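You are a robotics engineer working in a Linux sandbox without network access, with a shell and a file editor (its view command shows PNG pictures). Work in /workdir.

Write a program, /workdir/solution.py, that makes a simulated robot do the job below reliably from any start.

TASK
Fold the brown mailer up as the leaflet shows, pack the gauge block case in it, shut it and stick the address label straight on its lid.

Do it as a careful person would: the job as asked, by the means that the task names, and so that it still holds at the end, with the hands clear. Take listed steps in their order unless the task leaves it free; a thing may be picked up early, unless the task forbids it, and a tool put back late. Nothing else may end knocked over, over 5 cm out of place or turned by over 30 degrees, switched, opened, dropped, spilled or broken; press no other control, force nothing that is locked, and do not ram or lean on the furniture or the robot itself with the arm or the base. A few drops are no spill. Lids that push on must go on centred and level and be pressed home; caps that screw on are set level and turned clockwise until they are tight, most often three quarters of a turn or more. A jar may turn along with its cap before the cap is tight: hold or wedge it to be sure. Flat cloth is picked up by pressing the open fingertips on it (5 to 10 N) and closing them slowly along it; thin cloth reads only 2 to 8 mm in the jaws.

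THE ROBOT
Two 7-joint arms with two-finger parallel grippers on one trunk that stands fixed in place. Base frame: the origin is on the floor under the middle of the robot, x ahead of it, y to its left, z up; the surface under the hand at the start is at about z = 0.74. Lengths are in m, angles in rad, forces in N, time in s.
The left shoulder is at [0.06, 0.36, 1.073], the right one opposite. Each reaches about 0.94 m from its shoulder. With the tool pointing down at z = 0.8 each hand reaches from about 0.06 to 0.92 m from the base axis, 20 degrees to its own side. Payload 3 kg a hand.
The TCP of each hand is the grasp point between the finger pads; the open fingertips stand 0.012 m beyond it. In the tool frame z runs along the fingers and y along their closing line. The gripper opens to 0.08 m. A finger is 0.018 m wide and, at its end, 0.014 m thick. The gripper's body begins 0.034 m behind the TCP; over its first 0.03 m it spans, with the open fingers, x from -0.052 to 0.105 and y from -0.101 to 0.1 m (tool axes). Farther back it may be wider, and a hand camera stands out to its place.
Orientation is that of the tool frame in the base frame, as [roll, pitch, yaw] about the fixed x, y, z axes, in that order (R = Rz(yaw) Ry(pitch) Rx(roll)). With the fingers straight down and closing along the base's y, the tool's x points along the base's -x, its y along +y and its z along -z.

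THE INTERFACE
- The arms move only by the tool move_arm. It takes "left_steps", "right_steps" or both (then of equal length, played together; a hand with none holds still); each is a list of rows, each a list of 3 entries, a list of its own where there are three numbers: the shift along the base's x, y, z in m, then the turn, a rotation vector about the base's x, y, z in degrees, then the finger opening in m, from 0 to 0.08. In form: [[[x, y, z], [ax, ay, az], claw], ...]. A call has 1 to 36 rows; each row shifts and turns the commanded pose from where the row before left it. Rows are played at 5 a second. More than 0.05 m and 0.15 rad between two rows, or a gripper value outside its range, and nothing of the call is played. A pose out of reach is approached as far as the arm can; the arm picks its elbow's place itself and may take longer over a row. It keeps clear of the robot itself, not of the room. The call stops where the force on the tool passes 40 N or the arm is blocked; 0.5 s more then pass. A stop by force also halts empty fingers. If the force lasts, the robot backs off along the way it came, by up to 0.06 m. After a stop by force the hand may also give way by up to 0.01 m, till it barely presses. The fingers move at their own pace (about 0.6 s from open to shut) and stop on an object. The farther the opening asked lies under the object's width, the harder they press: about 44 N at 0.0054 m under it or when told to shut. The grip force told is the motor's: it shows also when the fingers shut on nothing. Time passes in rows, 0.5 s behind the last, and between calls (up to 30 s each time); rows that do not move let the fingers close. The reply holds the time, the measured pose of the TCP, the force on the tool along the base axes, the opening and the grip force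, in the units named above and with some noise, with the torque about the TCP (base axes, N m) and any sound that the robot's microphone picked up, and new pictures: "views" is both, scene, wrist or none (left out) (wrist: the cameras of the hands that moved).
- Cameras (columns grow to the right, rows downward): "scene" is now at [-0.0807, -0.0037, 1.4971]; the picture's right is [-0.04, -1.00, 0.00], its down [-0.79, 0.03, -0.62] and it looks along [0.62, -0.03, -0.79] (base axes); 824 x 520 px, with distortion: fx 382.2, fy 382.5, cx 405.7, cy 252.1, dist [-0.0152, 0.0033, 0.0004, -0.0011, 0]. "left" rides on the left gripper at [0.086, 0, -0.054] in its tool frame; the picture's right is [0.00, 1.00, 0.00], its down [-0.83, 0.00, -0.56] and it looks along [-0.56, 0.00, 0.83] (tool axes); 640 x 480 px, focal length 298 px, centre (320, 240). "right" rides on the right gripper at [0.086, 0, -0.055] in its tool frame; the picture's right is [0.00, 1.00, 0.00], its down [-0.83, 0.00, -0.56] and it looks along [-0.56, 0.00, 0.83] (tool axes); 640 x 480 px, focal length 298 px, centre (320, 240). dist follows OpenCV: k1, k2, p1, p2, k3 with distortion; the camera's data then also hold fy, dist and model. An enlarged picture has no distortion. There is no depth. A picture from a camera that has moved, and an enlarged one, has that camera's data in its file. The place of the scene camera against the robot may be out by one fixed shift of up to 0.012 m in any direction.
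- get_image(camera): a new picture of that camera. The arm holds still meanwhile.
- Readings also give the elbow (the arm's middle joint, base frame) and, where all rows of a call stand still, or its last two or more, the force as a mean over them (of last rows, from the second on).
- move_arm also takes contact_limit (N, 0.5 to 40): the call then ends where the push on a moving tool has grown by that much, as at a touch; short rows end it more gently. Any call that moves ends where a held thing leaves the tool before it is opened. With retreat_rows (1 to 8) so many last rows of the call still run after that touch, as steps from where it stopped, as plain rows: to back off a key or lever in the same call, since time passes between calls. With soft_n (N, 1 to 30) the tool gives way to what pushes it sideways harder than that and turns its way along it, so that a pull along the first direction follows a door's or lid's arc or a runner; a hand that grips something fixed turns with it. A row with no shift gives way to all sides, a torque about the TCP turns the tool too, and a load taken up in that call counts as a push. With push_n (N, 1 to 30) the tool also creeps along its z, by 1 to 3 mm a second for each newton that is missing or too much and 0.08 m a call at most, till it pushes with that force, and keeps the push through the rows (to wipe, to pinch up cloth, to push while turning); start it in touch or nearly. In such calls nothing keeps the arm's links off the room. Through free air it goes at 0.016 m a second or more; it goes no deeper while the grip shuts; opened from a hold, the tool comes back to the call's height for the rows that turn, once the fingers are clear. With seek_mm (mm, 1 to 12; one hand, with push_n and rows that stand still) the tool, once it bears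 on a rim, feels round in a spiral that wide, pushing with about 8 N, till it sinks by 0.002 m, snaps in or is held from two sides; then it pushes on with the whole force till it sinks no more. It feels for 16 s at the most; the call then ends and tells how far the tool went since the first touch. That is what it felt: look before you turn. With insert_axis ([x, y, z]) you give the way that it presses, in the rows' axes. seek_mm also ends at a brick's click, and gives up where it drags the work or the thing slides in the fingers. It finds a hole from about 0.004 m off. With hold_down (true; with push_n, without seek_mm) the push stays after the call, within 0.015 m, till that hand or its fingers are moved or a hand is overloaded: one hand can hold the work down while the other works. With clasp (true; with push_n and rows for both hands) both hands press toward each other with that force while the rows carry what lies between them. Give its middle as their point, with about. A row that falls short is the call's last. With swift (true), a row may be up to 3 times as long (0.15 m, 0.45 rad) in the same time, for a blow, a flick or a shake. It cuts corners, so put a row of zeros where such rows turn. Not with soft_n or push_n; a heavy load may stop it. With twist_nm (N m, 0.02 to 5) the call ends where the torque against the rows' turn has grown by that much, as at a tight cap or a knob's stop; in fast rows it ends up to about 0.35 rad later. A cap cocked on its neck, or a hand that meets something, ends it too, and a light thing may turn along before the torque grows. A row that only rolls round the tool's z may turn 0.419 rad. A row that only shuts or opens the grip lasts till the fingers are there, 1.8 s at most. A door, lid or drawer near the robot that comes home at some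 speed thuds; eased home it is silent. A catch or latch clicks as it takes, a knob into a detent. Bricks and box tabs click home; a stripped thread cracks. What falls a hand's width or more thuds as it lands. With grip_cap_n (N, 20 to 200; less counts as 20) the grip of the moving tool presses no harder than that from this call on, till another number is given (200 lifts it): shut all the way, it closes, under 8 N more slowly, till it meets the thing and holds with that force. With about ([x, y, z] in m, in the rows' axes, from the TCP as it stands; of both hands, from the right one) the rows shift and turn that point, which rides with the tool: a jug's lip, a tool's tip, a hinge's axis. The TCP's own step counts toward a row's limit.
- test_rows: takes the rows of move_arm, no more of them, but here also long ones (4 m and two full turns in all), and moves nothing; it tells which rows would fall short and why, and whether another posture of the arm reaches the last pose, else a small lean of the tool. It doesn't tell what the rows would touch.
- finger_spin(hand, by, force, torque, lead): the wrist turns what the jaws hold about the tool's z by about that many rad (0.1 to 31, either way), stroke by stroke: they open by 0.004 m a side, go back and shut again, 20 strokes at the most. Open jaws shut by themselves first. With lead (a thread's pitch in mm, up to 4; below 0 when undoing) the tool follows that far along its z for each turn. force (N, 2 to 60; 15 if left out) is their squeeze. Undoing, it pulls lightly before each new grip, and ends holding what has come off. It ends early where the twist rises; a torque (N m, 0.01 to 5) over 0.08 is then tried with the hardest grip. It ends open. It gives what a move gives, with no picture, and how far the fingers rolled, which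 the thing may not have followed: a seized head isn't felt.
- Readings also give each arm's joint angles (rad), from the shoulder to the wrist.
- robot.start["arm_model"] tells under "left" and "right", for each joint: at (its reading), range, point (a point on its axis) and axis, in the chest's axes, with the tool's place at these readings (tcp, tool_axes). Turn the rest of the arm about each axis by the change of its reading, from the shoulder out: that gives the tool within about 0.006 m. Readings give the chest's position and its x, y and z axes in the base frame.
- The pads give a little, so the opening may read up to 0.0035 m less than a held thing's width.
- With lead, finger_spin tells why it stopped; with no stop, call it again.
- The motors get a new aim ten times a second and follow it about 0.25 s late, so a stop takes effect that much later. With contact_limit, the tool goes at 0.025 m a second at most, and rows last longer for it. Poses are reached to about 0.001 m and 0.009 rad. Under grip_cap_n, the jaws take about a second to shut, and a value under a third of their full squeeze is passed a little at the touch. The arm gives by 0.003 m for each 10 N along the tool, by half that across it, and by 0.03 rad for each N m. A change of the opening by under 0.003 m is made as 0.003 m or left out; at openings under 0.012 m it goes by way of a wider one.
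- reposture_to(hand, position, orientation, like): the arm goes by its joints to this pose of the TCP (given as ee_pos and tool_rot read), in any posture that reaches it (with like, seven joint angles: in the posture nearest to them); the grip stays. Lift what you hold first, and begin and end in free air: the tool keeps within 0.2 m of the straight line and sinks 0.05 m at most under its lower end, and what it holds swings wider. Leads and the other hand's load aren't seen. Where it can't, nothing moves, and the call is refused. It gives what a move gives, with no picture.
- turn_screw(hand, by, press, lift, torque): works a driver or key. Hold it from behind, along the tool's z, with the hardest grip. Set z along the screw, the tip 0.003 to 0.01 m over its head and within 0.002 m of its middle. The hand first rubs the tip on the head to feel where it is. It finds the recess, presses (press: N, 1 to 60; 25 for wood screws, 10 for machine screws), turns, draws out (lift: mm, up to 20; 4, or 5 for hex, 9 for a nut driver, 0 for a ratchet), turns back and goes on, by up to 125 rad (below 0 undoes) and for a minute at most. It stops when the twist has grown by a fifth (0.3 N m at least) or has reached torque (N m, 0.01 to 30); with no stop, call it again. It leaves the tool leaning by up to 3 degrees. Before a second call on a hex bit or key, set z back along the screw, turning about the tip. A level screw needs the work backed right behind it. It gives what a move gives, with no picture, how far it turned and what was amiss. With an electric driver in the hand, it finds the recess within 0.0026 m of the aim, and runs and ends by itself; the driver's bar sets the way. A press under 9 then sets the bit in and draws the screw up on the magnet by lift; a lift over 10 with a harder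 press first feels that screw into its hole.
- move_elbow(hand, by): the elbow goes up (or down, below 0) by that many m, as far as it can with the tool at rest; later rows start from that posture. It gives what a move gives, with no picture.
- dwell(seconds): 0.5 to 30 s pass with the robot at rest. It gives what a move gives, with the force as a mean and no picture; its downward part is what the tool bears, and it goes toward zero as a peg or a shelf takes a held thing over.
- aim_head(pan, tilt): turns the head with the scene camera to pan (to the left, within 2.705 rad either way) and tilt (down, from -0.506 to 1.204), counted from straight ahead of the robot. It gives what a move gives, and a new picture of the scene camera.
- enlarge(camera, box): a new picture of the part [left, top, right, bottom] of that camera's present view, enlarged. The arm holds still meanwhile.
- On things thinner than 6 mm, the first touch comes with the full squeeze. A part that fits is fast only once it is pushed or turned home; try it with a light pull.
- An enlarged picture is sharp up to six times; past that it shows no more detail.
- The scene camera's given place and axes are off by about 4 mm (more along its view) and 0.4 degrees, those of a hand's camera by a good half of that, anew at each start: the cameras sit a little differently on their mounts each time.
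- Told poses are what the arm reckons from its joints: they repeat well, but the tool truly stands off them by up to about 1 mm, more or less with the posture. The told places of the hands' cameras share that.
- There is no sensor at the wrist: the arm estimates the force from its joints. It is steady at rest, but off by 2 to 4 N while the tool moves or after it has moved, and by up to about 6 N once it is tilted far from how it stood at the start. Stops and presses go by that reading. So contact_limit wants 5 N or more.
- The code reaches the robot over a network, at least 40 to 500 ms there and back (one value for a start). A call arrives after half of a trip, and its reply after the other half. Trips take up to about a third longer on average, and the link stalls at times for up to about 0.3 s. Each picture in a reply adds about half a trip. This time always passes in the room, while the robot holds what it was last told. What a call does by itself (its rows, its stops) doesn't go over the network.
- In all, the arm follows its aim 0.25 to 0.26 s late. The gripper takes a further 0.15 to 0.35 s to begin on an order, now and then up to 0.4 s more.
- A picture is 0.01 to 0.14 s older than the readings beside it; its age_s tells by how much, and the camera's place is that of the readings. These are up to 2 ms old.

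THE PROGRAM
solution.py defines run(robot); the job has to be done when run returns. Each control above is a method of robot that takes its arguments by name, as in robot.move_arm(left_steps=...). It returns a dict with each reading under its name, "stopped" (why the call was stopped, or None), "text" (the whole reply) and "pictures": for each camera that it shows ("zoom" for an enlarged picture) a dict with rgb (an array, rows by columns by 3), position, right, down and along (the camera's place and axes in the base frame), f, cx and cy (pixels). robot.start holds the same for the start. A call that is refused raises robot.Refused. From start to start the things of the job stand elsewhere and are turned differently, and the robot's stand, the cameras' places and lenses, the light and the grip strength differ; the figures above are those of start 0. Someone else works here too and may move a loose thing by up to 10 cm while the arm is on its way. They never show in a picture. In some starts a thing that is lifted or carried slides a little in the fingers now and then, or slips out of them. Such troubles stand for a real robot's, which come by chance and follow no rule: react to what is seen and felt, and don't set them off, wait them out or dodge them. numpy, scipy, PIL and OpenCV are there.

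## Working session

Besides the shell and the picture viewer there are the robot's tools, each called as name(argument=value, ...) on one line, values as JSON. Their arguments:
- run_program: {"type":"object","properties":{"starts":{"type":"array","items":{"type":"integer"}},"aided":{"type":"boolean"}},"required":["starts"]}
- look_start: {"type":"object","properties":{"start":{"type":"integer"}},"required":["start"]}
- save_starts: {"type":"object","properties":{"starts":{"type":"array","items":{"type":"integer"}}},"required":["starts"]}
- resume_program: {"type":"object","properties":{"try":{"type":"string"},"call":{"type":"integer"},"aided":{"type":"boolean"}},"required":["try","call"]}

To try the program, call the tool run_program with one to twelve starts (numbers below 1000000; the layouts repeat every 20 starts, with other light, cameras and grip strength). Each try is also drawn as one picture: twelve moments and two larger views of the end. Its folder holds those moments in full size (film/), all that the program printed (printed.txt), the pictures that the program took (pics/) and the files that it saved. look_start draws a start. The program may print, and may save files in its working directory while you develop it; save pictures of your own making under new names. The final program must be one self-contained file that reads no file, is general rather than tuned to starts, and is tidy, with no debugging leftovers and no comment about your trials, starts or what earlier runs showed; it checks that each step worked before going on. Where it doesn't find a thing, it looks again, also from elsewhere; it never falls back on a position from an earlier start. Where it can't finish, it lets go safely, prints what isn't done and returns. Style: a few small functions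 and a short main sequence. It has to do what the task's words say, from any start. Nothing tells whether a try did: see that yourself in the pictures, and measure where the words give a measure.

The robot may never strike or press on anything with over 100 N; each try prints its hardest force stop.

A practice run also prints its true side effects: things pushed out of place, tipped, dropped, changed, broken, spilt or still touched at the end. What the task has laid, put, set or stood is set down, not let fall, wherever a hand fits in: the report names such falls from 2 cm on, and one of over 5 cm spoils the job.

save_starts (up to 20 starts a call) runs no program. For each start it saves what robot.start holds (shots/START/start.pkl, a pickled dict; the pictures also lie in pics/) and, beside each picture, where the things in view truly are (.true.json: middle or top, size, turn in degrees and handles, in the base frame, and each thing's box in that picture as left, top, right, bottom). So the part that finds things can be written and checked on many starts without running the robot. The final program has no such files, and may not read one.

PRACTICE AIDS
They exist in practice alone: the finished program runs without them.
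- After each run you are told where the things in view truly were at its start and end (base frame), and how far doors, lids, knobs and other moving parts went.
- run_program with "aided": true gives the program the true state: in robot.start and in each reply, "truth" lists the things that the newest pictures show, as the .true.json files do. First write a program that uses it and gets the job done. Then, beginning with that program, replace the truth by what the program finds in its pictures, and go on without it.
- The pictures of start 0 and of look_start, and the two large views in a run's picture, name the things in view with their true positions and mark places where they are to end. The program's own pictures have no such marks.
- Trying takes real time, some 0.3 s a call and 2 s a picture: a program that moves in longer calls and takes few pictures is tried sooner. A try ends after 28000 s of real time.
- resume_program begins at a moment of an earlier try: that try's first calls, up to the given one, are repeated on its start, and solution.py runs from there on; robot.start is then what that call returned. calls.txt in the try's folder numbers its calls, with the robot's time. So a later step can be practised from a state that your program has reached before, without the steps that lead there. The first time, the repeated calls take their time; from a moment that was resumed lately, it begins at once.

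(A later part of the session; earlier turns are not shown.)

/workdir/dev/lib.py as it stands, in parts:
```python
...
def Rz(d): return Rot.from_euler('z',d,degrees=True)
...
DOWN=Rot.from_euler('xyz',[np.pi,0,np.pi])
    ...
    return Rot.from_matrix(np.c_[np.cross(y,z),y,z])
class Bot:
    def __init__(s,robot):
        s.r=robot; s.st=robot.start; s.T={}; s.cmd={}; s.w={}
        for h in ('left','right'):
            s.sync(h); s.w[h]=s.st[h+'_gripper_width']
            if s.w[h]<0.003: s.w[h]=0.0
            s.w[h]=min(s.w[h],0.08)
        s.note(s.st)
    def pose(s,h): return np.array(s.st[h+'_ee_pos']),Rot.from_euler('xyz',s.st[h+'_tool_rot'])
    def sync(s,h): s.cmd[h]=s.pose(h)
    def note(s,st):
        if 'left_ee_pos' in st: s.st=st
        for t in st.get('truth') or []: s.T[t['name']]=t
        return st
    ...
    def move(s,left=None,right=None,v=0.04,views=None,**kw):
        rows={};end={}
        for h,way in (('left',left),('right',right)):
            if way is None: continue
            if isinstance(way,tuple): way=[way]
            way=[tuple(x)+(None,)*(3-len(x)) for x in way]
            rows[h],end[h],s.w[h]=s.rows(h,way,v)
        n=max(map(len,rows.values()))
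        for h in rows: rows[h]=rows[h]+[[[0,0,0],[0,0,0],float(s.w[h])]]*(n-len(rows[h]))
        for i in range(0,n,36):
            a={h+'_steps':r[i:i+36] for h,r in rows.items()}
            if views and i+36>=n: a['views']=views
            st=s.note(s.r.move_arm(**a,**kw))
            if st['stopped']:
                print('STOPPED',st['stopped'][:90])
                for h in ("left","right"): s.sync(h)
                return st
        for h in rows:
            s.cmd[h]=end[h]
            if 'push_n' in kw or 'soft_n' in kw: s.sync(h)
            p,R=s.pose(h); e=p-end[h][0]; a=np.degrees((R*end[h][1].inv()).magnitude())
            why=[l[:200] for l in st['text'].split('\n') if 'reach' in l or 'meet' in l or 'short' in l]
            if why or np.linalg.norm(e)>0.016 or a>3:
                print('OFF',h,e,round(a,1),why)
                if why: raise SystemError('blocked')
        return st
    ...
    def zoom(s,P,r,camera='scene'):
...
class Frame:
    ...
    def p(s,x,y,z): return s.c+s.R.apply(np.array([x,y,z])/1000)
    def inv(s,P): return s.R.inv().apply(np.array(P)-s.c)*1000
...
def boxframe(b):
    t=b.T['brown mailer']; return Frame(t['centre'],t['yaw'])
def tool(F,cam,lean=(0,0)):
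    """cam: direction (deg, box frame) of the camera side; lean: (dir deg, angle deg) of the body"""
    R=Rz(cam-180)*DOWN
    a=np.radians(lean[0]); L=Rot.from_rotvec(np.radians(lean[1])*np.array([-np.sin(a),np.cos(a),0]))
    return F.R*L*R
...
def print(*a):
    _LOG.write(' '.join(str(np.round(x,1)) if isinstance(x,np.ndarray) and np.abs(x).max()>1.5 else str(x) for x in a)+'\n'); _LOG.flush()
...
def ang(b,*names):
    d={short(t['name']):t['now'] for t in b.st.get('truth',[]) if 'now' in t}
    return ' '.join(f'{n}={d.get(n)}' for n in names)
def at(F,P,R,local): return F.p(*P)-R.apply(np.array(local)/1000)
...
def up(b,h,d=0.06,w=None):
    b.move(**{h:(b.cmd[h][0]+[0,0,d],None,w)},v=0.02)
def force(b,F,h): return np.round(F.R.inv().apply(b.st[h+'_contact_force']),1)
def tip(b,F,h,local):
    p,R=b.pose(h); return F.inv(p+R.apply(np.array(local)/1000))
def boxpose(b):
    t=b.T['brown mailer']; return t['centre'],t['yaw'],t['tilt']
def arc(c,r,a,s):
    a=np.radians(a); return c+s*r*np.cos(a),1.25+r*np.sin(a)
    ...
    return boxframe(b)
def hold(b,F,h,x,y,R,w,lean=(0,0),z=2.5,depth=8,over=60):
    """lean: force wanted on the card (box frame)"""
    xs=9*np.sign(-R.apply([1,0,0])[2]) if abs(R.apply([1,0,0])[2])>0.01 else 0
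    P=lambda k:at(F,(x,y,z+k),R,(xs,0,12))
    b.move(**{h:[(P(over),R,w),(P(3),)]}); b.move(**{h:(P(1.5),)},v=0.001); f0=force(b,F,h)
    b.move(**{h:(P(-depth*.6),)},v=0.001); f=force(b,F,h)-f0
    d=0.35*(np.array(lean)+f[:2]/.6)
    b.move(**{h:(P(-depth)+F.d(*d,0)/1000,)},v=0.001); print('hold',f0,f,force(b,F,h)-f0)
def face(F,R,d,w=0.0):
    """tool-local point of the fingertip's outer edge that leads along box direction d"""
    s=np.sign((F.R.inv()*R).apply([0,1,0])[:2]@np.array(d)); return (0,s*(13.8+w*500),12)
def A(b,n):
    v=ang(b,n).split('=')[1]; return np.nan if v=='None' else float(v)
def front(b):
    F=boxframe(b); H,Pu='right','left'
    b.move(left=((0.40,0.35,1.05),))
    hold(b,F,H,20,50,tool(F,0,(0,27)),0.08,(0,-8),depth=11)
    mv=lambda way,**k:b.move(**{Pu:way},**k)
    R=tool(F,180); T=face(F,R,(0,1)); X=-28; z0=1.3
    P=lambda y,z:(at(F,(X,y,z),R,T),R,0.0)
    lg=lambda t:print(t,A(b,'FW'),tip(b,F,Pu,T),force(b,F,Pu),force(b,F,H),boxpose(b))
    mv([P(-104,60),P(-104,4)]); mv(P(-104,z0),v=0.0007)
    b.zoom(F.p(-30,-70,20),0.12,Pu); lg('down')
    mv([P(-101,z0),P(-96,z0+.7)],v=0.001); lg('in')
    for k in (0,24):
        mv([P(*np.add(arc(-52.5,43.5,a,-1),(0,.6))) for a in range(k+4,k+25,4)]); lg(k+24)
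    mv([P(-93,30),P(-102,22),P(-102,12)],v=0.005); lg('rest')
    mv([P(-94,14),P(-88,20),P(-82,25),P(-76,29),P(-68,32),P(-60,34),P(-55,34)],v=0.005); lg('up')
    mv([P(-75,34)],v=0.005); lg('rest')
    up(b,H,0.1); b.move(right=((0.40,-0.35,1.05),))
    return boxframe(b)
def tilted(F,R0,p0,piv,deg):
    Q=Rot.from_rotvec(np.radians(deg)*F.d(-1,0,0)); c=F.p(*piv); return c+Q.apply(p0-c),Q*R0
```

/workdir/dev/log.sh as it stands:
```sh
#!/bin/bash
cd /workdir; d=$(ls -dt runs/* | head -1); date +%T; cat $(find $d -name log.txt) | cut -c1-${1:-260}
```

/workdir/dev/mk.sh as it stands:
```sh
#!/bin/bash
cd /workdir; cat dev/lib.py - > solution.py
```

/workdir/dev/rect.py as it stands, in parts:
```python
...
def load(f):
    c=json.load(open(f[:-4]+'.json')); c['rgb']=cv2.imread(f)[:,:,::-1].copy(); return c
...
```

```bash
cd /workdir; dev/log.sh
```

```text
13:51:04
hold [-1.6  1.6  0. ] [ 0.4 -1.5 18. ] [-2.3  5.8 27. ]
down 0.0 [ -23.6 -103.4    1. ] [-0.3 -0.5  2.1] ([0.465, -0.039, 0.741], -104.0, 0)
in 0.0 [ -23.5 -100.     1.2] [ -1.4 -13.9   5.6] ([0.465, -0.039, 0.741], -104.0, 0)
32 26.2 [-24.3 -93.8  22.9] [ -2.6 -11.7   0.4] ([0.466, -0.039, 0.741], -105.0, 0)
64 60.6 [-24.2 -74.   43.2] [ -3.9 -11.6   9.6] ([0.466, -0.039, 0.741], -105.0, 0)
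96 91.4 [-23.7 -48.9  49.3] [ -7.  -12.5  27.5] ([0.466, -0.04, 0.741], -105.0, 0)
84 86.8 [-23.6 -53.2  49.4] [-6.  -2.8 27.4] ([0.466, -0.04, 0.741], -105.0, 0)
72 75.9 [-22.8 -63.8  36.7] [-0.5 -2.4  2.9] ([0.466, -0.04, 0.741], -105.0, 0)
60 67.1 [-23.2 -70.9  33.7] [-2.  -1.2  3. ] ([0.466, -0.04, 0.741], -105.0, 0)
48 58.5 [-23.3 -77.5  28.9] [0.3 0.1 2.9] ([0.466, -0.04, 0.741], -105.0, 0)
36 51.0 [-23.4 -82.6  22.9] [-0.5  0.1  3.5] ([0.466, -0.04, 0.741], -105.0, 0)
('up', 52) 61.4 [-23.  -75.6  30.4] [-0.3 -1.1  0.9] ([0.466, -0.04, 0.741], -105.0, 0)
('up', 68) 72.4 [-23.7 -66.9  35.2] [-0.7 -3.   0.2] ([0.466, -0.04, 0.741], -105.0, 0)
('up', 84) 84.1 [-23.5 -57.1  37.8] [ 0.3 -2.2 -1.1] ([0.466, -0.04, 0.741], -105.0, 0)
('up', 100) 91.4 [-23.4 -50.7  38.1] [ -3.8 -17.1   5.9] ([0.466, -0.04, 0.741], -105.0, 0)
('up', 116) 92.0 [-24.3 -44.6  38. ] [ -6.9 -29.5  17. ] ([0.47, -0.042, 0.741], -107.0, 0)
STOPPED stopped in row 1 (left hand): the force on the tool passed its limit at 40 N (the readings
('up', 120) 83.9 [-24.3 -43.1  37.2] [-1.1 -2.4 -0.8] ([0.483, -0.048, 0.742], -110.0, 0)
108 76.5 [-23.7 -40.4  37.6] [-1.6 -0.8 -1.3] ([0.487, -0.049, 0.742], -111.0, 0)
96 67.2 [-23.  -48.2  39.5] [-0.9  0.3  1.1] ([0.487, -0.049, 0.741], -111.0, 0)
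84 56.2 [-23.3 -56.1  39.3] [-1.4  1.2  2.1] ([0.487, -0.049, 0.741], -111.0, 0)
72 51.3 [-23.8 -63.9  37.3] [0.2 2.1 2.8] ([0.487, -0.049, 0.741], -111.0, 0)
('up', 88) 55.5 [-22.7 -55.5  40.8] [ 1.1 -4.8  4.1] ([0.487, -0.049, 0.741], -111.0, 0)
('up', 104) 71.8 [-23.  -43.6  39.9] [ 1.1 -4.5  5. ] ([0.487, -0.049, 0.741], -111.0, 0)
('up', 120) 79.9 [-23.4 -34.5  36.2] [ 0.1 -8.   8. ] ([0.488, -0.049, 0.741], -112.0, 0)
('up', 136) 76.1 [-23.  -26.2  31.6] [-1.9 -8.6 10.7] ([0.496, -0.057, 0.741], -116.0, 0)
('up', 144) 75.5 [-22.8 -23.4  31. ] [ -2.3 -11.1  19. ] ([0.498, -0.059, 0.741], -117.0, 0)
132 72.2 [-23.9 -27.1  30.3] [ 0.2 -1.5  3.4] ([0.498, -0.059, 0.741], -117.0, 0)
120 64.9 [-23.5 -33.1  34.8] [-1.2  0.5  0.2] ([0.498, -0.059, 0.741], -117.0, 0)
('up', 136) 73.7 [-22.8 -25.7  30.4] [-0.9 -5.9  8.3] ([0.499, -0.059, 0.741], -118.0, 0)
('up', 152) 74.0 [-22.6 -22.   30.5] [ -5.1 -14.6  23.5] ([0.501, -0.061, 0.741], -118.0, 0)
OFF left [-0.0068  0.0004  0.0211] 0.9 []
('up', 168) 74.0 [-22.5 -21.9  30.5] [ -5.  -14.3  22.9] ([0.501, -0.061, 0.741], -118.0, 0)
156 72.7 [-23.  -23.4  30.3] [-0.7 -5.1  5.8] ([0.501, -0.061, 0.741], -118.0, 0)
144 68.6 [-22.9 -27.   37. ] [-0.2 -1.3 -1. ] ([0.501, -0.061, 0.741], -119.0, 0)
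```

```bash
cd /workdir; python3 - <<'E'
s=open('dev/lib.py').read()
i=s.index('def front(b):'); j=s.index('def tilted')
new='''def front(b):
    F=boxframe(b); H,Pu='right','left'
    b.move(left=((0.40,0.35,1.05),))
    hold(b,F,H,45,56,tool(F,0,(0,27)),0.08,(0,-8),depth=11)
    mv=lambda way,**k:b.move(**{Pu:way},**k)
    R=tool(F,180); T=face(F,R,(0,1)); X=-24; z0=1.3
    P=lambda y,z:(at(F,(X,y,z),R,T),R,0.0)
    lg=lambda t:print(t,A(b,'FW'),tip(b,F,Pu,T),force(b,F,Pu),boxpose(b))
    mv([P(-104,60),P(-104,4)]); mv(P(-104,z0),v=0.0007)
    b.zoom(F.p(-30,-70,20),0.12,Pu)
    mv([P(-101,z0),P(-96.5,z0+.7)],v=0.001); lg('in')
    rad=lambda a:np.interp(a,[0,25,45,65,90],[44,44,45,45.5,46])
    Q=lambda a:P(*np.add(arc(-52.5,rad(a),a,-1),(0,.6)))
    mv([Q(a) for a in range(4,93,4)]); lg('up')
    mv([Q(a) for a in range(84,59,-8)]+[P(-95,36),P(-100,60)],v=0.008); lg('rest')
    up(b,H,0.02)
    return boxframe(b)
'''
open('dev/lib.py','w').write(s[:i]+new+s[j:])
E
dev/mk.sh <<'E'
def run(robot):
    b=Bot(robot); F=front(b); H,Pu='right','left'
    hold(b,F,H,55,88,tool(F,0,(0,27)),0.08,(0,-3),depth=9,over=15)
    mv=lambda way,**k:b.move(**{Pu:way},**k)
    R=tool(F,180); T=face(F,R,(0,1)); X=-30
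    P=lambda y,z:(at(F,(X,y,z),R,T),R,0.0)
    lg=lambda t:print(t,A(b,'FW'),tip(b,F,Pu,T),force(b,F,Pu),boxpose(b))
    Q=lambda a:P(*arc(-52.5,38,a,-1))
    mv([P(-95,28),Q(48)],v=0.01); a0=48
    for top in (120,144,168):
        mv([Q(a) for a in range(a0,top-23,4)]); lg(('up',top-24))
        mv([Q(a) for a in range(top-20,top+1,4)]); lg(('up',top))
        a0=int((top*.55-24)//4*4)
        mv([Q(a) for a in range(top,a0-1,-4)]); lg('back')
E
```

```text
(no output)
```

run_program(starts=[0], aided=true)

```text
start 0: the program ran to its end; ended at 77 s after 26 calls; force stops 0; side effects: mailer is still touched; mailer lid is still touched; picture: runs/028_start0/film.png
truly, at the start (base frame, m): brown mailer middle [0.465, -0.039, 0.741], turned -104.0 degrees; gauge block case middle [0.558, -0.265, 0.752], turned -106.0 degrees; brown mailer inside top [0.469, -0.04, 0.743], turned -104.0 degrees; address label middle [0.559, 0.198, 0.815], turned -59.0 degrees; label feeder middle [0.596, 0.221, 0.777], turned -59.0 degrees; brown mailer left inner wall middle [0.506, 0.124, 0.741], turned to 0.0 degrees (shut 90.0, open 0.0); brown mailer right wall top middle [0.43, -0.176, 0.741], turned to 0.0 degrees (shut 90.0, open 0.0); brown mailer right inner wall middle [0.424, -0.202, 0.741], turned to 0.0 degrees (shut 90.0, open 0.0); brown mailer right back ear middle [0.512, -0.162, 0.741], turned to 0.0 degrees (shut 90.0, open 0.0); brown mailer left wall top middle [0.499, 0.097, 0.741], turned to 0.0 degrees (shut 90.0, open 0.0); brown mailer right outer wall middle [0.437, -0.149, 0.741], turned to -0.0 degrees (shut 90.0, open 0.0); brown mailer left outer wall middle [0.492, 0.07, 0.741], turned to -0.0 degrees (shut 90.0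, open 0.0); small round plug gauge middle [0.48, -0.407, 0.786], turned -90.0 degrees; brown mailer right lid wing middle [0.591, -0.169, 0.741], turned to 0.0 degrees (shut 90.0, open 0.0); brown mailer left back ear middle [0.564, 0.046, 0.741], turned to 0.0 degrees (shut 90.0, open 0.0); brown mailer right front ear middle [0.365, -0.125, 0.741], turned to -0.0 degrees (shut 90.0, open 0.0)
truly, at the end (base frame, m): brown mailer middle [0.465, -0.04, 0.741], turned -105.0 degrees; gauge block case middle [0.558, -0.265, 0.752], turned -106.0 degrees; brown mailer inside top [0.469, -0.041, 0.743], turned -105.0 degrees; address label middle [0.559, 0.198, 0.815], turned -59.0 degrees; brown mailer front wall middle [0.413, -0.025, 0.766], turned to 87.3 degrees (shut 90.0, open 0.0); brown mailer back wall middle [0.539, -0.06, 0.741], turned to 0.0 degrees (shut 90.0, open 0.0); brown mailer right back ear middle [0.509, -0.163, 0.742], turned to 0.1 degrees (shut 90.0, open 0.0); brown mailer left front ear middle [0.428, 0.078, 0.764], turned to -35.7 degrees (shut 90.0, open 0.0); brown mailer right lid wing middle [0.588, -0.171, 0.742], turned to 0.1 degrees (shut 90.0, open 0.0); brown mailer lid middle [0.612, -0.08, 0.741], turned to 0.0 degrees (shut 90.0, open 0.0); brown mailer right outer wall middle [0.435, -0.149, 0.742], turned to 0.7 degrees (shut 90.0, open 0.0); brown mailer right wall top middle [0.428, -0.175, 0.742], turned to -0.0 degrees (shut 90.0, open 0.0); brown mailer left outer wall middle [0.495, 0.069, 0.742], turned to 0.1 degrees (shut 90.0, open 0.0); brown mailer right front ear middle [0.373, -0.122, 0.764], turned to -35.7 degrees (shut 90.0, open 0.0); brown mailer left wall top middle [0.502, 0.096, 0.742], turned to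 -0.0 degrees (shut 90.0, open 0.0); brown mailer right inner wall middle [0.42, -0.202, 0.742], turned to -0.0 degrees (shut 90.0, open 0.0)
truly, parts that move: brown mailer left inner wall turns from 90 (shut) to 0 (open) degrees: 0 at the start, 0 to 0 on the way, 0 at the end; brown mailer right wall top turns from 90 (shut) to 0 (open) degrees: 0 at the start, 0 to 0 on the way, -0 at the end; brown mailer right inner wall turns from 90 (shut) to 0 (open) degrees: 0 at the start, 0 to 0 on the way, -0 at the end; brown mailer right back ear turns from 90 (shut) to 0 (open) degrees: 0 at the start, 0 to 0.1 on the way, 0.1 at the end; brown mailer left wall top turns from 90 (shut) to 0 (open) degrees: 0 at the start, 0 to 0 on the way, -0 at the end; brown mailer right outer wall turns from 90 (shut) to 0 (open) degrees: -0 at the start, -0 to 1.1 on the way, 0.7 at the end; brown mailer left outer wall turns from 90 (shut) to 0 (open) degrees: -0 at the start, -0 to 0.1 on the way, 0.1 at the end; brown mailer right lid wing turns from 90 (shut) to 0 (open) degrees: 0 at the start, 0 to 0.1 on the way, 0.1 at the end
```

```bash
cd /workdir; dev/log.sh
```

```text
13:55:11
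hold [-1.4  1.9  1.3] [ 0.6 -2.  16.6] [-3.2  7.9 24.6]
in -0.0 [ -23.9 -100.4    0.7] [ -1.5 -12.9   5. ] ([0.465, -0.039, 0.741], -104.0, 0)
up 91.5 [-24.2 -50.3  50.6] [-1.5 -4.5  9.1] ([0.465, -0.039, 0.741], -105.0, 0)
rest 45.0 [-24.2 -99.3  58.9] [-1.1  1.   0.5] ([0.465, -0.039, 0.741], -105.0, 0)
hold [-2.3  0.7  2.1] [ 1.7 -2.4 13.3] [-1.8  1.2 19.4]
('up', 96) 95.8 [-30.1 -49.   38.1] [-0.6 -5.6  1.4] ([0.463, -0.039, 0.742], -105.0, 0)
('up', 120) 121.4 [-30.1 -33.4  33.7] [-0.7 -5.1  2.9] ([0.463, -0.039, 0.741], -105.0, 0)
back 62.3 [-30.2 -81.1  25.6] [-1.5  1.2  2.6] ([0.463, -0.039, 0.741], -105.0, 0)
('up', 120) 120.6 [-30.  -34.   33.6] [-1.7 -4.   1.7] ([0.463, -0.039, 0.742], -105.0, 0)
('up', 144) 139.5 [-29.7 -22.5  25.9] [-2.8 -7.6  9.5] ([0.465, -0.039, 0.741], -105.0, 0)
back 75.1 [-29.7 -74.9  30.7] [-0.9  2.   2. ] ([0.465, -0.039, 0.741], -105.0, 0)
('up', 144) 139.7 [-30.1 -22.6  25.6] [-4.9 -8.4  9.9] ([0.465, -0.039, 0.741], -105.0, 0)
('up', 168) 155.5 [-29.9 -16.   16.2] [ -6.6 -11.   18.8] ([0.465, -0.04, 0.741], -105.0, 0)
back 87.3 [-29.9 -66.3  35.6] [-0.9  0.7  1.1] ([0.465, -0.04, 0.741], -105.0, 0)
```

```bash
cd /workdir; cut -c1-110 runs/028_start0/calls.txt | sed -n 10,19p | tr '\n' ';'
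dev/mk.sh <<'E'
def run(robot):
    b=Bot(robot); H,Pu='right','left'; b.zoom(np.array([.41,-.02,.76]),0.2,Pu); F=boxframe(b)
    mv=lambda way,**k:b.move(**{Pu:way},**k)
    R=tool(F,180); T=face(F,R,(0,1)); X=-30
    P=lambda y,z:(at(F,(X,y,z),R,T),R,0.0)
    lg=lambda t:print(t,ang(b,'FW','LFE'),tip(b,F,Pu,T),force(b,F,Pu))
    Q=lambda a:P(*arc(-52.5,38,a,-1))
    mv([P(-95,28),Q(48)],v=0.01); a0=48; top=124
    for t in (0,3,10,30):
        mv([Q(a) for a in range(a0,top+1,4)]); lg(('up',top))
        if t: b.note(robot.dwell(seconds=t)); lg(('dwell',t))
        mv([Q(a) for a in range(top,a0-1,-4)]); lg('back')
    for i in range(2): b.note(robot.dwell(seconds=30)); lg('wait')
    for i in range(3):
        mv([Q(a) for a in range(a0,top+1,8)]+[Q(top)]); mv([Q(a) for a in range(top,a0-1,-8)]); lg('cycle')
E
```

```text
10 27.8 s move_arm;11 30.8 s move_arm;12 31.8 s move_arm;13 33.0 s move_arm;14 34.2 s move_arm;15 36.4 s move_arm;16 38.2 s move_arm;17 40.2 s move_arm;18 43.6 s move_arm;19 45.6 s move_arm;
```

resume_program(try="028_start0", call=16, aided=true)

```text
start 0: the program ran to its end; ended at 204 s after 21 calls; force stops 0; side effects: mailer is still touched; mailer lid is still touched; picture: runs/029_start0/film.png
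truly, at the start (base frame, m): brown mailer middle [0.465, -0.039, 0.741], turned -104.0 degrees; gauge block case middle [0.558, -0.265, 0.752], turned -106.0 degrees; brown mailer inside top [0.469, -0.04, 0.743], turned -104.0 degrees; address label middle [0.559, 0.198, 0.815], turned -59.0 degrees; label feeder middle [0.596, 0.221, 0.777], turned -59.0 degrees; brown mailer left inner wall middle [0.506, 0.124, 0.741], turned to 0.0 degrees (shut 90.0, open 0.0); brown mailer right wall top middle [0.43, -0.176, 0.741], turned to 0.0 degrees (shut 90.0, open 0.0); brown mailer right inner wall middle [0.424, -0.202, 0.741], turned to 0.0 degrees (shut 90.0, open 0.0); brown mailer right back ear middle [0.512, -0.162, 0.741], turned to 0.0 degrees (shut 90.0, open 0.0); brown mailer left wall top middle [0.499, 0.097, 0.741], turned to 0.0 degrees (shut 90.0, open 0.0); brown mailer right outer wall middle [0.437, -0.149, 0.741], turned to -0.0 degrees (shut 90.0, open 0.0); brown mailer left outer wall middle [0.492, 0.07, 0.741], turned to -0.0 degrees (shut 90.0, open 0.0); small round plug gauge middle [0.48, -0.407, 0.786], turned -90.0 degrees; brown mailer right lid wing middle [0.591, -0.169, 0.741], turned to 0.0 degrees (shut 90.0, open 0.0); brown mailer left back ear middle [0.564, 0.046, 0.741], turned to 0.0 degrees (shut 90.0, open 0.0); brown mailer right front ear middle [0.365, -0.125, 0.741], turned to -0.0 degrees (shut 90.0, open 0.0)
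truly, at the end (base frame, m): brown mailer middle [0.463, -0.04, 0.741], turned -105.0 degrees; gauge block case middle [0.558, -0.265, 0.752], turned -106.0 degrees; brown mailer inside top [0.467, -0.041, 0.743], turned -105.0 degrees; address label middle [0.559, 0.198, 0.815], turned -59.0 degrees; brown mailer front wall middle [0.406, -0.024, 0.765], turned to 73.8 degrees (shut 90.0, open 0.0); brown mailer back wall middle [0.538, -0.059, 0.741], turned to 0.0 degrees (shut 90.0, open 0.0); brown mailer right back ear middle [0.509, -0.163, 0.742], turned to 0.1 degrees (shut 90.0, open 0.0); brown mailer right lid wing middle [0.588, -0.17, 0.742], turned to 0.1 degrees (shut 90.0, open 0.0); brown mailer lid middle [0.611, -0.079, 0.741], turned to 0.0 degrees (shut 90.0, open 0.0); brown mailer left front ear middle [0.434, 0.08, 0.764], turned to -0.0 degrees (shut 90.0, open 0.0); brown mailer right outer wall middle [0.434, -0.149, 0.742], turned to 0.0 degrees (shut 90.0, open 0.0); brown mailer right wall top middle [0.427, -0.176, 0.742], turned to -0.0 degrees (shut 90.0, open 0.0); brown mailer left outer wall middle [0.492, 0.07, 0.742], turned to 0.0 degrees (shut 90.0, open 0.0); brown mailer right front ear middle [0.379, -0.128, 0.764], turned to 0.0 degrees (shut 90.0, open 0.0); brown mailer right inner wall middle [0.42, -0.202, 0.742], turned to -0.0 degrees (shut 90.0, open 0.0); brown mailer tuck flap middle [0.68, -0.097, 0.742], turned to 0.0 degrees (shut 90.0, open 0.0)
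truly, parts that move: brown mailer left inner wall turns from 90 (shut) to 0 (open) degrees: 0 at the start, 0 to 0 on the way, 0 at the end; brown mailer right wall top turns from 90 (shut) to 0 (open) degrees: 0 at the start, 0 to 0 on the way, -0 at the end; brown mailer right inner wall turns from 90 (shut) to 0 (open) degrees: 0 at the start, 0 to 0 on the way, -0 at the end; brown mailer right back ear turns from 90 (shut) to 0 (open) degrees: 0 at the start, 0 to 0.1 on the way, 0.1 at the end; brown mailer left wall top turns from 90 (shut) to 0 (open) degrees: 0 at the start, 0 to 0 on the way, -0 at the end; brown mailer right outer wall turns from 90 (shut) to 0 (open) degrees: -0 at the start, -0 to -0 on the way, 0 at the end; brown mailer left outer wall turns from 90 (shut) to 0 (open) degrees: -0 at the start, -0 to -0 on the way, 0 at the end; brown mailer right lid wing turns from 90 (shut) to 0 (open) degrees: 0 at the start, 0 to 0.1 on the way, 0.1 at the end
```

```bash
cd /workdir; dev/log.sh
```

```text
13:59:08
('up', 124) FW=122.9 LFE=-0.0 [-29.6 -32.1  33.8] [-1.4 -4.8  3.7]
back FW=63.5 LFE=-0.0 [-29.5 -78.   29.8] [-2.   1.1  1.4]
('up', 124) FW=123.3 LFE=-0.0 [-29.6 -32.2  33.7] [-0.5 -5.2  4.5]
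('dwell', 3) FW=123.8 LFE=-0.0 [-29.6 -32.   33.6] [-0.5 -5.   4.2]
back FW=71.5 LFE=-0.0 [-28.8 -77.8  29.6] [-1.6  1.6  2.1]
('up', 124) FW=123.9 LFE=-0.0 [-29.6 -31.7  33.7] [-1.9 -4.5  2.3]
('dwell', 10) FW=123.9 LFE=-0.0 [-29.6 -31.7  33.7] [-1.6 -4.1  2. ]
back FW=73.4 LFE=-0.0 [-29.5 -77.7  29.7] [-0.5 -0.3  1.1]
('up', 124) FW=124.5 LFE=-0.0 [-29.4 -31.4  33.4] [-3.4 -4.3  2. ]
('dwell', 30) FW=124.5 LFE=0.0 [-29.2 -31.4  33.4] [-2.7 -4.1  2. ]
back FW=73.8 LFE=0.0 [-29.4 -78.4  29.8] [-1.6  0.3  1.6]
wait FW=73.7 LFE=-0.0 [-29.4 -78.4  29.8] [-1.9  0.1  1.4]
wait FW=73.7 LFE=-0.0 [-29.4 -78.4  29.9] [-1.8  0.3  1.1]
cycle FW=73.8 LFE=-0.0 [-29.7 -76.4  31.8] [-0.8  0.7  1.1]
cycle FW=73.8 LFE=-0.0 [-29.4 -75.9  31.9] [-0.4 -0.2  0. ]
cycle FW=73.8 LFE=-0.0 [-29.7 -75.5  32.5] [-0.9  0.1  1.8]
```

```bash
cd /workdir; cat dev/list2.py | head -30; python3 dev/list2.py | head -24
```

```text
import json,glob,pickle,numpy as np,collections
D=collections.defaultdict(list)
for s in range(20):
    T={}
    for c in ['scene','left','right']:
        for t in json.load(open(f'shots/{s}/pics/000_{c}.true.json'))['things']:
            T[t['name']]=t
    m=T['brown mailer']; a=np.radians(m['yaw']); R=np.array([[np.cos(a),np.sin(a),0],[-np.sin(a),np.cos(a),0],[0,0,1]]); c=np.array(m['centre'])
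    for k,t in T.items():
        if 'moves' in t:
            D[k].append(np.concatenate([R@(np.array(t['centre'])-c),R@(np.array(t['pivot'])-c),R@np.array(t['axis']),R@(np.array(t.get('handles',[c])[0])-c)]))
np.set_printoptions(precision=4,suppress=True,linewidth=200)
for k,v in sorted(D.items()): print(k,len(v),np.mean(v,0))
brown mailer back wall 3 [ 0.0006  0.0769  0.      0.0002  0.0525  0.      1.0031 -0.002   0.      0.      0.      0.    ]
brown mailer front wall 4 [-0.0004 -0.077   0.     -0.0005 -0.0528  0.     -1.0033  0.0016  0.      0.      0.      0.    ]
brown mailer left back ear 13 [-0.1075  0.0757  0.     -0.0847  0.0778  0.      0.0012  1.0006  0.     -0.1255  0.0719  0.    ]
brown mailer left front ear 6 [-0.1078 -0.0756  0.     -0.0853 -0.0776  0.      0.0017  1.0003  0.     -0.1258 -0.0717  0.    ]
brown mailer left inner wall 15 [-0.1682  0.0002  0.     -0.1441  0.0001  0.      0.0016  1.0002  0.     -0.1845  0.0002  0.    ]
brown mailer left lid wing 8 [-0.0942  0.1538  0.     -0.0767  0.1509  0.      0.0017  1.0012  0.     -0.1086  0.1651  0.    ]
brown mailer left outer wall 12 [-0.1131  0.0001  0.     -0.0882 -0.      0.      0.0014  1.0001  0.      0.      0.      0.    ]
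brown mailer left wall top 14 [-0.1409  0.      0.     -0.1374  0.0001  0.      0.0022  1.0002  0.      0.      0.      0.    ]
brown mailer lid 4 [0.0003 0.1521 0.     0.     0.1013 0.     1.0031 0.0007 0.     0.     0.     0.    ]
brown mailer right back ear 12 [ 0.1077  0.0752  0.      0.085   0.0773  0.     -0.0022 -1.0004  0.      0.1255  0.0712  0.    ]
brown mailer right front ear 7 [ 0.1075 -0.0758  0.      0.0849 -0.0779  0.      0.0009 -1.0017  0.      0.1253 -0.0719  0.    ]
brown mailer right inner wall 15 [ 0.168  -0.0004  0.      0.144  -0.0004  0.     -0.0014 -1.0011  0.      0.1843 -0.0004  0.    ]
brown mailer right lid wing 10 [ 0.095   0.1531  0.      0.0776  0.1504  0.     -0.0027 -1.0008  0.      0.1097  0.1645  0.    ]
brown mailer right outer wall 12 [ 0.1129 -0.0002  0.      0.0882 -0.0005  0.     -0.0015 -1.0014  0.      0.      0.      0.    ]
brown mailer right wall top 15 [ 0.1407 -0.0001  0.      0.1372 -0.0002  0.     -0.0009 -1.0012  0.      0.      0.      0.    ]
brown mailer tuck flap 3 [ 0.0008  0.2242  0.      0.0005  0.203   0.      1.0042 -0.001   0.      0.0009  0.2374  0.    ]
```

```bash
cd /workdir; python3 - <<'E'
import sys; sys.path.insert(0,'dev')
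from rect import *
c=load('shots/0/pics/000_scene.png')
for u in((250,338),(412,329),(700,314)):
    d=np.array(c['along'])+(u[0]-c['cx'])/c['f']*np.array(c['right'])+(u[1]-c['cy'])/c['f']*np.array(c['down']); p=np.array(c['position']); print(p+d*(0.74-p[2])/d[2])
E
cat > dev/steps.py <<'E'
PARK={'left':(0.40,0.40,1.02),'right':(0.40,-0.40,1.02)}
def OTHER(h): return 'left' if h=='right' else 'right'
def park(b,*hs):
    for h in hs:
        p=b.cmd[h][0]; 
    b.move(**{h:[(np.r_[b.cmd[h][0][:2],max(b.cmd[h][0][2],0.98)],),(PARK[h],Rz(-90 if h=='left' else 90)*DOWN)] for h in hs})
def L(b,F,t,h,T,*n): print(t,ang(b,*n),tip(b,F,h,T),force(b,F,h),boxpose(b))
def front(b):
    F=boxframe(b); H,Pu='right','left'
    hold(b,F,H,45,56,tool(F,0,(0,27)),0.08,(0,-8),depth=11)
    mv=lambda way,**k:b.move(**{Pu:way},**k)
    R=tool(F,180); T=face(F,R,(0,1)); X=-24; z0=1.3
    P=lambda y,z:(at(F,(X,y,z),R,T),R,0.0)
    mv([P(-104,60),P(-104,4)]); mv(P(-104,z0),v=0.0007)
    b.zoom(F.p(-30,-70,20),0.12,Pu)
    mv([P(-101,z0),P(-96.5,z0+.7)],v=0.001)
    rad=lambda a:np.interp(a,[0,25,45,65,90],[44,44,45,45.5,46])
    Q=lambda a:P(*np.add(arc(-52.5,rad(a),a,-1),(0,.6)))
    mv([Q(a) for a in range(4,93,4)]); L(b,F,'up',Pu,T,'FW')
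    mv([Q(a) for a in range(84,59,-8)]+[P(-95,36),P(-100,60)],v=0.008)
    up(b,H,0.012); F=boxframe(b); X=-30; R=tool(F,180)
    hold(b,F,H,55,88,tool(F,0,(0,27)),0.08,(0,-3),depth=9,over=12)
    Q=lambda a:P(*arc(-52.5,38,a,-1))
    mv([P(-95,28),Q(48)],v=0.01)
    mv([Q(a) for a in range(52,157,4)]); b.note(b.r.dwell(seconds=6)); L(b,F,'over',Pu,T,'FW')
    mv([Q(a) for a in range(152,71,-8)]+[P(-70,80)],v=0.01); L(b,F,'rest',Pu,T,'FW','LFE')
    up(b,H,0.05); park(b,H)
def carry(b,x,y,yaw):
    F=boxframe(b); G=Frame((x,y),yaw); h='left'; a=np.radians(A(b,'FW')); y0=-52.5-40*np.cos(a)
    g=lambda F,z,w:(F.p(-35,y0,z),tool(F,180),w)
    b.move(left=[g(F,75,.04),g(F,40,.04)],v=0.015); b.move(left=[g(F,40,0)]*2)
    print('grip',b.st['left_gripper_width'])
    b.move(left=[g(F,46,0),g(G,46,0)],v=0.015); b.move(left=g(G,40.5,0),v=0.002); b.move(left=[g(G,40.5,0.03),g(G,40.5,0.03),g(G,90,.03)],v=0.015)
    print('carried',boxpose(b),ang(b,'FW'))
def back(b):
    F=boxframe(b); H,Pu='left','right'
    hold(b,F,H,-160,0,tool(F,180,(180,27)),0.06,(0,3),depth=10,over=100)
    mv=lambda way,**k:b.move(**{Pu:way},**k)
    R=tool(F,0); T=face(F,R,(0,-1)); X=-38; z0=1.3
    P=lambda y,z:(at(F,(X,y,z),R,T),R,0.0)
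    mv([P(250,120),P(250,4)]); mv(P(250,z0),v=0.0007)
    b.zoom(F.p(-30,130,20),0.15,Pu); L(b,F,'down',Pu,T,'BW','L','TF')
    mv([P(247,z0),P(243.5,z0+.5)],v=0.001); L(b,F,'in',Pu,T,'BW','L','TF')
    rad=lambda a:np.interp(a,[0,20,100,136],[191,190.5,190.5,180])
    Q=lambda a:P(*np.add(arc(52.5,rad(a),a,1),(0,.5)))
    for a0,a1,d in((0,10,1),(10,24,2),(24,60,3),(60,100,4),(100,136,4)):
        mv([Q(a) for a in range(a0+d,a1+1,d)]); L(b,F,a1,Pu,T,'BW','L','TF')
    b.note(b.r.dwell(seconds=4))
    mv([P(*arc(52.5,180,a,1)) for a in range(130,63,-6)]+[P(150,220)]); L(b,F,'rest',Pu,T,'BW','L','TF')
E
cat > dev/mk.sh <<'E'
#!/bin/bash
cd /workdir; cat dev/lib.py dev/steps.py - > solution.py
E
dev/mk.sh <<'E'
def run(robot):
    b=Bot(robot); b.move(left=((0.40,0.35,1.05),)); front(b); carry(b,0.405,-0.02,-90); back(b)
E
```

```text
[0.29263203 0.313595   0.74      ]
[ 0.29875555 -0.03379368  0.74      ]
[ 0.30767055 -0.67818556  0.74      ]
```

```bash
cd /workdir; sed -i 's/carry(b,0.405,-0.02,-90)/carry(b,0.375,-0.02,-90)/' solution.py
```

```text
(no output)
```

run_program(starts=[0], aided=true)

```text
start 0: the program ran to its end; ended at 277 s after 63 calls; force stops 1, the hardest at 40 N; side effects: mailer left inner is still touched; picture: runs/030_start0/film.png
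truly, at the start (base frame, m): brown mailer middle [0.465, -0.039, 0.741], turned -104.0 degrees; gauge block case middle [0.558, -0.265, 0.752], turned -106.0 degrees; brown mailer inside top [0.469, -0.04, 0.743], turned -104.0 degrees; address label middle [0.559, 0.198, 0.815], turned -59.0 degrees; label feeder middle [0.596, 0.221, 0.777], turned -59.0 degrees; brown mailer left inner wall middle [0.506, 0.124, 0.741], turned to 0.0 degrees (shut 90.0, open 0.0); brown mailer right wall top middle [0.43, -0.176, 0.741], turned to 0.0 degrees (shut 90.0, open 0.0); brown mailer right inner wall middle [0.424, -0.202, 0.741], turned to 0.0 degrees (shut 90.0, open 0.0); brown mailer right back ear middle [0.512, -0.162, 0.741], turned to 0.0 degrees (shut 90.0, open 0.0); brown mailer left wall top middle [0.499, 0.097, 0.741], turned to 0.0 degrees (shut 90.0, open 0.0); brown mailer right outer wall middle [0.437, -0.149, 0.741], turned to -0.0 degrees (shut 90.0, open 0.0); brown mailer left outer wall middle [0.492, 0.07, 0.741], turned to -0.0 degrees (shut 90.0, open 0.0); small round plug gauge middle [0.48, -0.407, 0.786], turned -90.0 degrees; brown mailer right lid wing middle [0.591, -0.169, 0.741], turned to 0.0 degrees (shut 90.0, open 0.0); brown mailer left back ear middle [0.564, 0.046, 0.741], turned to 0.0 degrees (shut 90.0, open 0.0); brown mailer right front ear middle [0.365, -0.125, 0.741], turned to -0.0 degrees (shut 90.0, open 0.0)
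truly, at the end (base frame, m): brown mailer middle [0.379, -0.019, 0.742], turned -90.0 degrees; gauge block case middle [0.558, -0.265, 0.752], turned -106.0 degrees; brown mailer inside top [0.383, -0.019, 0.743], turned -90.0 degrees; address label middle [0.559, 0.198, 0.815], turned -59.0 degrees; brown mailer left inner wall middle [0.379, 0.149, 0.741], turned to 0.1 degrees (shut 90.0, open 0.0); brown mailer left wall top middle [0.379, 0.122, 0.741], turned to -0.1 degrees (shut 90.0, open 0.0); brown mailer left outer wall middle [0.379, 0.094, 0.742], turned to -0.0 degrees (shut 90.0, open 0.0); brown mailer left front ear middle [0.315, 0.086, 0.765], turned to -30.1 degrees (shut 90.0, open 0.0); brown mailer left back ear middle [0.455, 0.089, 0.742], turned to 0.1 degrees (shut 90.0, open 0.0); brown mailer front wall middle [0.327, -0.019, 0.766], turned to 89.3 degrees (shut 90.0, open 0.0); brown mailer left lid wing middle [0.533, 0.076, 0.742], turned to 0.1 degrees (shut 90.0, open 0.0); brown mailer back wall middle [0.457, -0.019, 0.742], turned to -0.0 degrees (shut 90.0, open 0.0); brown mailer lid middle [0.532, -0.019, 0.742], turned to 0.3 degrees (shut 90.0, open 0.0); label feeder middle [0.596, 0.221, 0.777], turned -59.0 degrees; brown mailer right front ear middle [0.315, -0.123, 0.765], turned to -30.1 degrees (shut 90.0, open 0.0); brown mailer right outer wall middle [0.379, -0.132, 0.742], turned to -0.0 degrees (shut 90.0, open 0.0)
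truly, parts that move: brown mailer left inner wall turns from 90 (shut) to 0 (open) degrees: 0 at the start, 0 to 1 on the way, 0.1 at the end; brown mailer right wall top turns from 90 (shut) to 0 (open) degrees: 0 at the start, 0 to 0 on the way, -0 at the end; brown mailer right inner wall turns from 90 (shut) to 0 (open) degrees: 0 at the start, 0 to 0 on the way, -0 at the end; brown mailer right back ear turns from 90 (shut) to 0 (open) degrees: 0 at the start, 0 to 0.1 on the way, 0.1 at the end; brown mailer left wall top turns from 90 (shut) to 0 (open) degrees: 0 at the start, -0.9 to 0 on the way, -0.1 at the end; brown mailer right outer wall turns from 90 (shut) to 0 (open) degrees: -0 at the start, -0 to -0 on the way, -0 at the end; brown mailer left outer wall turns from 90 (shut) to 0 (open) degrees: -0 at the start, -0.1 to 0.1 on the way, -0 at the end; brown mailer right lid wing turns from 90 (shut) to 0 (open) degrees: 0 at the start, 0 to 0.1 on the way, 0.1 at the end
```

```bash
cd /workdir; dev/log.sh
```

```text
14:12:55
hold [-1.4  1.9  1.3] [ 0.6 -2.  16.6] [-3.2  7.9 24.6]
up FW=91.1 [-24.3 -51.   50.6] [-2.7 -4.1  9.3] ([0.465, -0.039, 0.741], -105.0, 0)
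hold [-1.9  0.2  1.8] [ 1.1 -2.2 12.8] [-0.4  1.6 19.2]
over FW=154.6 [-30.3 -17.8  18.3] [-4.  -5.6  8.9] ([0.464, -0.039, 0.741], -105.0, 0)
rest FW=90.6 LFE=-30.4 [-29.7 -69.4  78.6] [-1.9  0.   0.7] ([0.464, -0.039, 0.741], -105.0, 0)
grip 0.0024
carried ([0.377, -0.021, 0.742], -90.0, 0) FW=89.5
hold [-0.2  0.8  2.9] [ 0.5 -2.9 22.7] [ 0.4 -4.9 36.1]
STOPPED stopped in row 2 (left hand): the force on the tool passed its limit at 40 N (the readings
OFF right [-0.0044 -0.0213  0.035 ] 0.2 []
down BW=-0.0 L=0.3 TF=0.0 [-16.7 245.6  36.3] [-1.8 -1.2  0. ] ([0.379, -0.019, 0.742], -90.0, 0)
OFF right [-0.0042 -0.0212  0.0342] 0.1 []
in BW=-0.0 L=0.3 TF=0.0 [-16.8 239.3  36. ] [-2.9  1.4 -0.1] ([0.379, -0.019, 0.742], -90.0, 0)
OFF right [-0.0049 -0.0213  0.0346] 0.2 []
10 BW=-0.0 L=0.3 TF=0.0 [-16.7 235.5  69.5] [-2.5 -0.1 -0.8] ([0.379, -0.019, 0.742], -90.0, 0)
OFF right [-0.005  -0.0214  0.0343] 0.2 []
24 BW=-0.0 L=0.3 TF=0.0 [-16.6 221.5 113.5] [ 0.4  1.  -0.7] ([0.379, -0.019, 0.742], -90.0, 0)
OFF right [-0.0054 -0.0217  0.0344] 0.3 []
60 BW=-0.0 L=0.3 TF=0.0 [-16.3 142.5 201. ] [-0.2  3.4 -0.3] ([0.379, -0.019, 0.742], -90.0, 0)
OFF right [-0.005  -0.0216  0.0338] 0.3 []
100 BW=-0.0 L=0.3 TF=None [-16.4  14.4 223.2] [0.1 1.1 0.3] ([0.379, -0.019, 0.742], -90.0, 0)
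OFF right [-0.0047 -0.0213  0.0344] 0.4 []
136 BW=-0.0 L=0.3 TF=None [-16.7 -81.6 161.1] [-1.2  0.3  0.6] ([0.379, -0.019, 0.742], -90.0, 0)
OFF right [-0.0052 -0.0216  0.0346] 0.2 []
rest BW=-0.0 L=0.3 TF=None [-16.4 144.8 254.6] [ 0.   0.3 -1.5] ([0.379, -0.019, 0.742], -90.0, 0)
```

```bash
cd /workdir; cut -c1-110 runs/030_start0/calls.txt | sed -n 17,34p | tr '\n' ';'; python3 - <<'E'
s=open('dev/lib.py').read()
i=s.index('def hold('); j=s.index('def face(')
new='''def hold(b,F,h,x,y,R,w,lean=(0,0),z=2.8,fz=22,over=60):
    """lean: force wanted on the card (box frame)"""
    xs=9*np.sign(-R.apply([1,0,0])[2]) if abs(R.apply([1,0,0])[2])>0.01 else 0
    P=lambda k:at(F,(x,y,z+k),R,(xs,0,12))
    b.move(**{h:[(P(over),R,w),(P(3),)]}); b.move(**{h:(P(1.5),)},v=0.001); f0=force(b,F,h)
    b.move(**{h:(P(-3),)},v=0.001); want=np.r_[-np.array(lean),fz]
    for i in range(3):
        f=force(b,F,h)-f0
        if abs(f[2]-fz)<2 and i: break
        b.move(**{h:(b.cmd[h][0]+F.d(*(0.28*(f-want)))/1000,)},v=0.001)
    print('hold',f0,force(b,F,h)-f0,F.inv(b.cmd[h][0])-F.inv(P(0)))
'''
s=s[:i]+new+s[j:]
s=s.replace("""                for h in ("left","right"): s.sync(h)
""","""                s.note(s.r.dwell(seconds=1))
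                for h in ("left","right"): s.sync(h)
                if s.strict: raise SystemError('stopped')
""").replace("class Bot:\n","class Bot:\n    strict=True\n")
i=s.index('def front(b):'); j=s.index('def tilted'); s=s[:i]+s[j:]
open('dev/lib.py','w').write(s)
s=open('dev/steps.py').read()
s=s.replace("depth=11","fz=25").replace("depth=9,","fz=20,").replace("depth=10,","fz=20,")
open('dev/steps.py','w').write(s)
E
dev/mk.sh <<'E'
def run(robot):
    b=Bot(robot); b.zoom(np.array([.38,-.02,.76]),0.2,'left'); back(b)
E
```

```text
17 40.4 s move_arm;18 46.5 s move_arm;19 53.3 s dwell;20 57.4 s move_arm;21 58.8 s move_arm;22 62.3 s move_arm;23 64.3 s move_arm;24 66.0 s move_arm;25 68.4 s move_arm;26 69.8 s move_arm;27 72.2 s move_arm;28 74.5 s move_arm;29 75.7 s move_arm;30 78.2 s move_arm;31 80.0 s move_arm;32 81.2 s move_arm;33 89.2 s move_arm;34 97.2 s move_arm;
```

resume_program(try="030_start0", call=27, aided=true)

```text
start 0: the program ran to its end; ended at 110 s after 16 calls; force stops 0; side effects: mailer left inner is still touched; picture: runs/031_start0/film.png
truly, at the start (base frame, m): brown mailer middle [0.465, -0.039, 0.741], turned -104.0 degrees; gauge block case middle [0.558, -0.265, 0.752], turned -106.0 degrees; brown mailer inside top [0.469, -0.04, 0.743], turned -104.0 degrees; address label middle [0.559, 0.198, 0.815], turned -59.0 degrees; label feeder middle [0.596, 0.221, 0.777], turned -59.0 degrees; brown mailer left inner wall middle [0.506, 0.124, 0.741], turned to 0.0 degrees (shut 90.0, open 0.0); brown mailer right wall top middle [0.43, -0.176, 0.741], turned to 0.0 degrees (shut 90.0, open 0.0); brown mailer right inner wall middle [0.424, -0.202, 0.741], turned to 0.0 degrees (shut 90.0, open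 0.0); brown mailer right back ear middle [0.512, -0.162, 0.741], turned to 0.0 degrees (shut 90.0, open 0.0); brown mailer left wall top middle [0.499, 0.097, 0.741], turned to 0.0 degrees (shut 90.0, open 0.0); brown mailer right outer wall middle [0.437, -0.149, 0.741], turned to -0.0 degrees (shut 90.0, open 0.0); brown mailer left outer wall middle [0.492, 0.07, 0.741], turned to -0.0 degrees (shut 90.0, open 0.0); small round plug gauge middle [0.48, -0.407, 0.786], turned -90.0 degrees; brown mailer right lid wing middle [0.591, -0.169, 0.741], turned to 0.0 degrees (shut 90.0, open 0.0); brown mailer left back ear middle [0.564, 0.046, 0.741], turned to 0.0 degrees (shut 90.0, open 0.0); brown mailer right front ear middle [0.365, -0.125, 0.741], turned to -0.0 degrees (shut 90.0, open 0.0)
truly, at the end (base frame, m): brown mailer middle [0.377, -0.021, 0.742], turned -90.0 degrees; gauge block case middle [0.558, -0.265, 0.752], turned -106.0 degrees; brown mailer inside top [0.381, -0.021, 0.743], turned -90.0 degrees; address label middle [0.559, 0.198, 0.815], turned -59.0 degrees; brown mailer left inner wall middle [0.377, 0.148, 0.741], turned to 0.8 degrees (shut 90.0, open 0.0); brown mailer left wall top middle [0.377, 0.12, 0.741], turned to -0.7 degrees (shut 90.0, open 0.0); brown mailer left outer wall middle [0.377, 0.092, 0.741], turned to -0.0 degrees (shut 90.0, open 0.0); brown mailer left back ear middle [0.436, 0.087, 0.764], turned to 0.0 degrees (shut 90.0, open 0.0); brown mailer left front ear middle [0.313, 0.084, 0.765], turned to -30.3 degrees (shut 90.0, open 0.0); brown mailer tuck flap middle [0.477, -0.021, 0.906], turned to 1.5 degrees (shut 90.0, open 0.0); brown mailer left lid wing middle [0.458, 0.074, 0.838], turned to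 0.2 degrees (shut 90.0, open 0.0); brown mailer lid middle [0.458, -0.021, 0.837], turned to 1.3 degrees (shut 90.0, open 0.0); brown mailer front wall middle [0.324, -0.021, 0.766], turned to 89.5 degrees (shut 90.0, open 0.0); brown mailer back wall middle [0.437, -0.021, 0.765], turned to 72.7 degrees (shut 90.0, open 0.0); brown mailer right lid wing middle [0.458, -0.115, 0.838], turned to 0.1 degrees (shut 90.0, open 0.0); label feeder middle [0.596, 0.221, 0.777], turned -59.0 degrees
truly, parts that move: brown mailer left inner wall turns from 90 (shut) to 0 (open) degrees: 0 at the start, 0 to 0.8 on the way, 0.8 at the end; brown mailer right wall top turns from 90 (shut) to 0 (open) degrees: 0 at the start, 0 to 0 on the way, -0 at the end; brown mailer right inner wall turns from 90 (shut) to 0 (open) degrees: 0 at the start, 0 to 0 on the way, -0 at the end; brown mailer right back ear turns from 90 (shut) to 0 (open) degrees: 0 at the start, 0 to 0.1 on the way, 0.1 at the end; brown mailer left wall top turns from 90 (shut) to 0 (open) degrees: 0 at the start, -0.7 to 0 on the way, -0.7 at the end; brown mailer right outer wall turns from 90 (shut) to 0 (open) degrees: -0 at the start, -0 to -0 on the way, 0 at the end; brown mailer left outer wall turns from 90 (shut) to 0 (open) degrees: -0 at the start, -0.3 to 0.5 on the way, -0 at the end; brown mailer right lid wing turns from 90 (shut) to 0 (open) degrees: 0 at the start, 0 to 0.1 on the way, 0.1 at the end
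```

```bash
cd /workdir; dev/log.sh
```

```text
14:15:40
hold [-0.8 -0.4  1.8] [ 0.6 -2.9 20.5] [ 0.1  0.4 -5.7]
down BW=0.3 L=0.8 TF=0.0 [-38.3 250.3   0.6] [-1.4  0.3  1.7] ([0.377, -0.021, 0.742], -90.0, 0)
in BW=0.5 L=0.8 TF=0.0 [-38.4 245.3   1.1] [-1.7  4.8  0.6] ([0.377, -0.021, 0.742], -90.0, 0)
10 BW=6.2 L=5.7 TF=0.8 [-38.3 241.3  34.7] [ 0.1  4.2 -2.1] ([0.377, -0.021, 0.743], -90.0, 1)
24 BW=14.2 L=12.7 TF=3.2 [-37.9 227.1  77.8] [-2.9  4.2 -3.3] ([0.377, -0.021, 0.742], -90.0, 0)
60 BW=48.9 L=14.0 TF=3.7 [-38.6 148.1 165.7] [-1.7  3.7 -1.5] ([0.377, -0.021, 0.742], -90.0, 0)
100 BW=91.3 L=10.8 TF=3.6 [-38.7  19.9 188.6] [-0.8  1.8 -0.6] ([0.377, -0.021, 0.742], -90.0, 0)
136 BW=130.3 L=7.8 TF=2.9 [-38.8 -77.2 125.5] [-1.3  3.3  1.4] ([0.377, -0.021, 0.742], -90.0, 0)
rest BW=72.7 L=1.3 TF=1.5 [-38.2 149.9 218.5] [-2.   0.5 -0.2] ([0.377, -0.021, 0.742], -90.0, 0)
```

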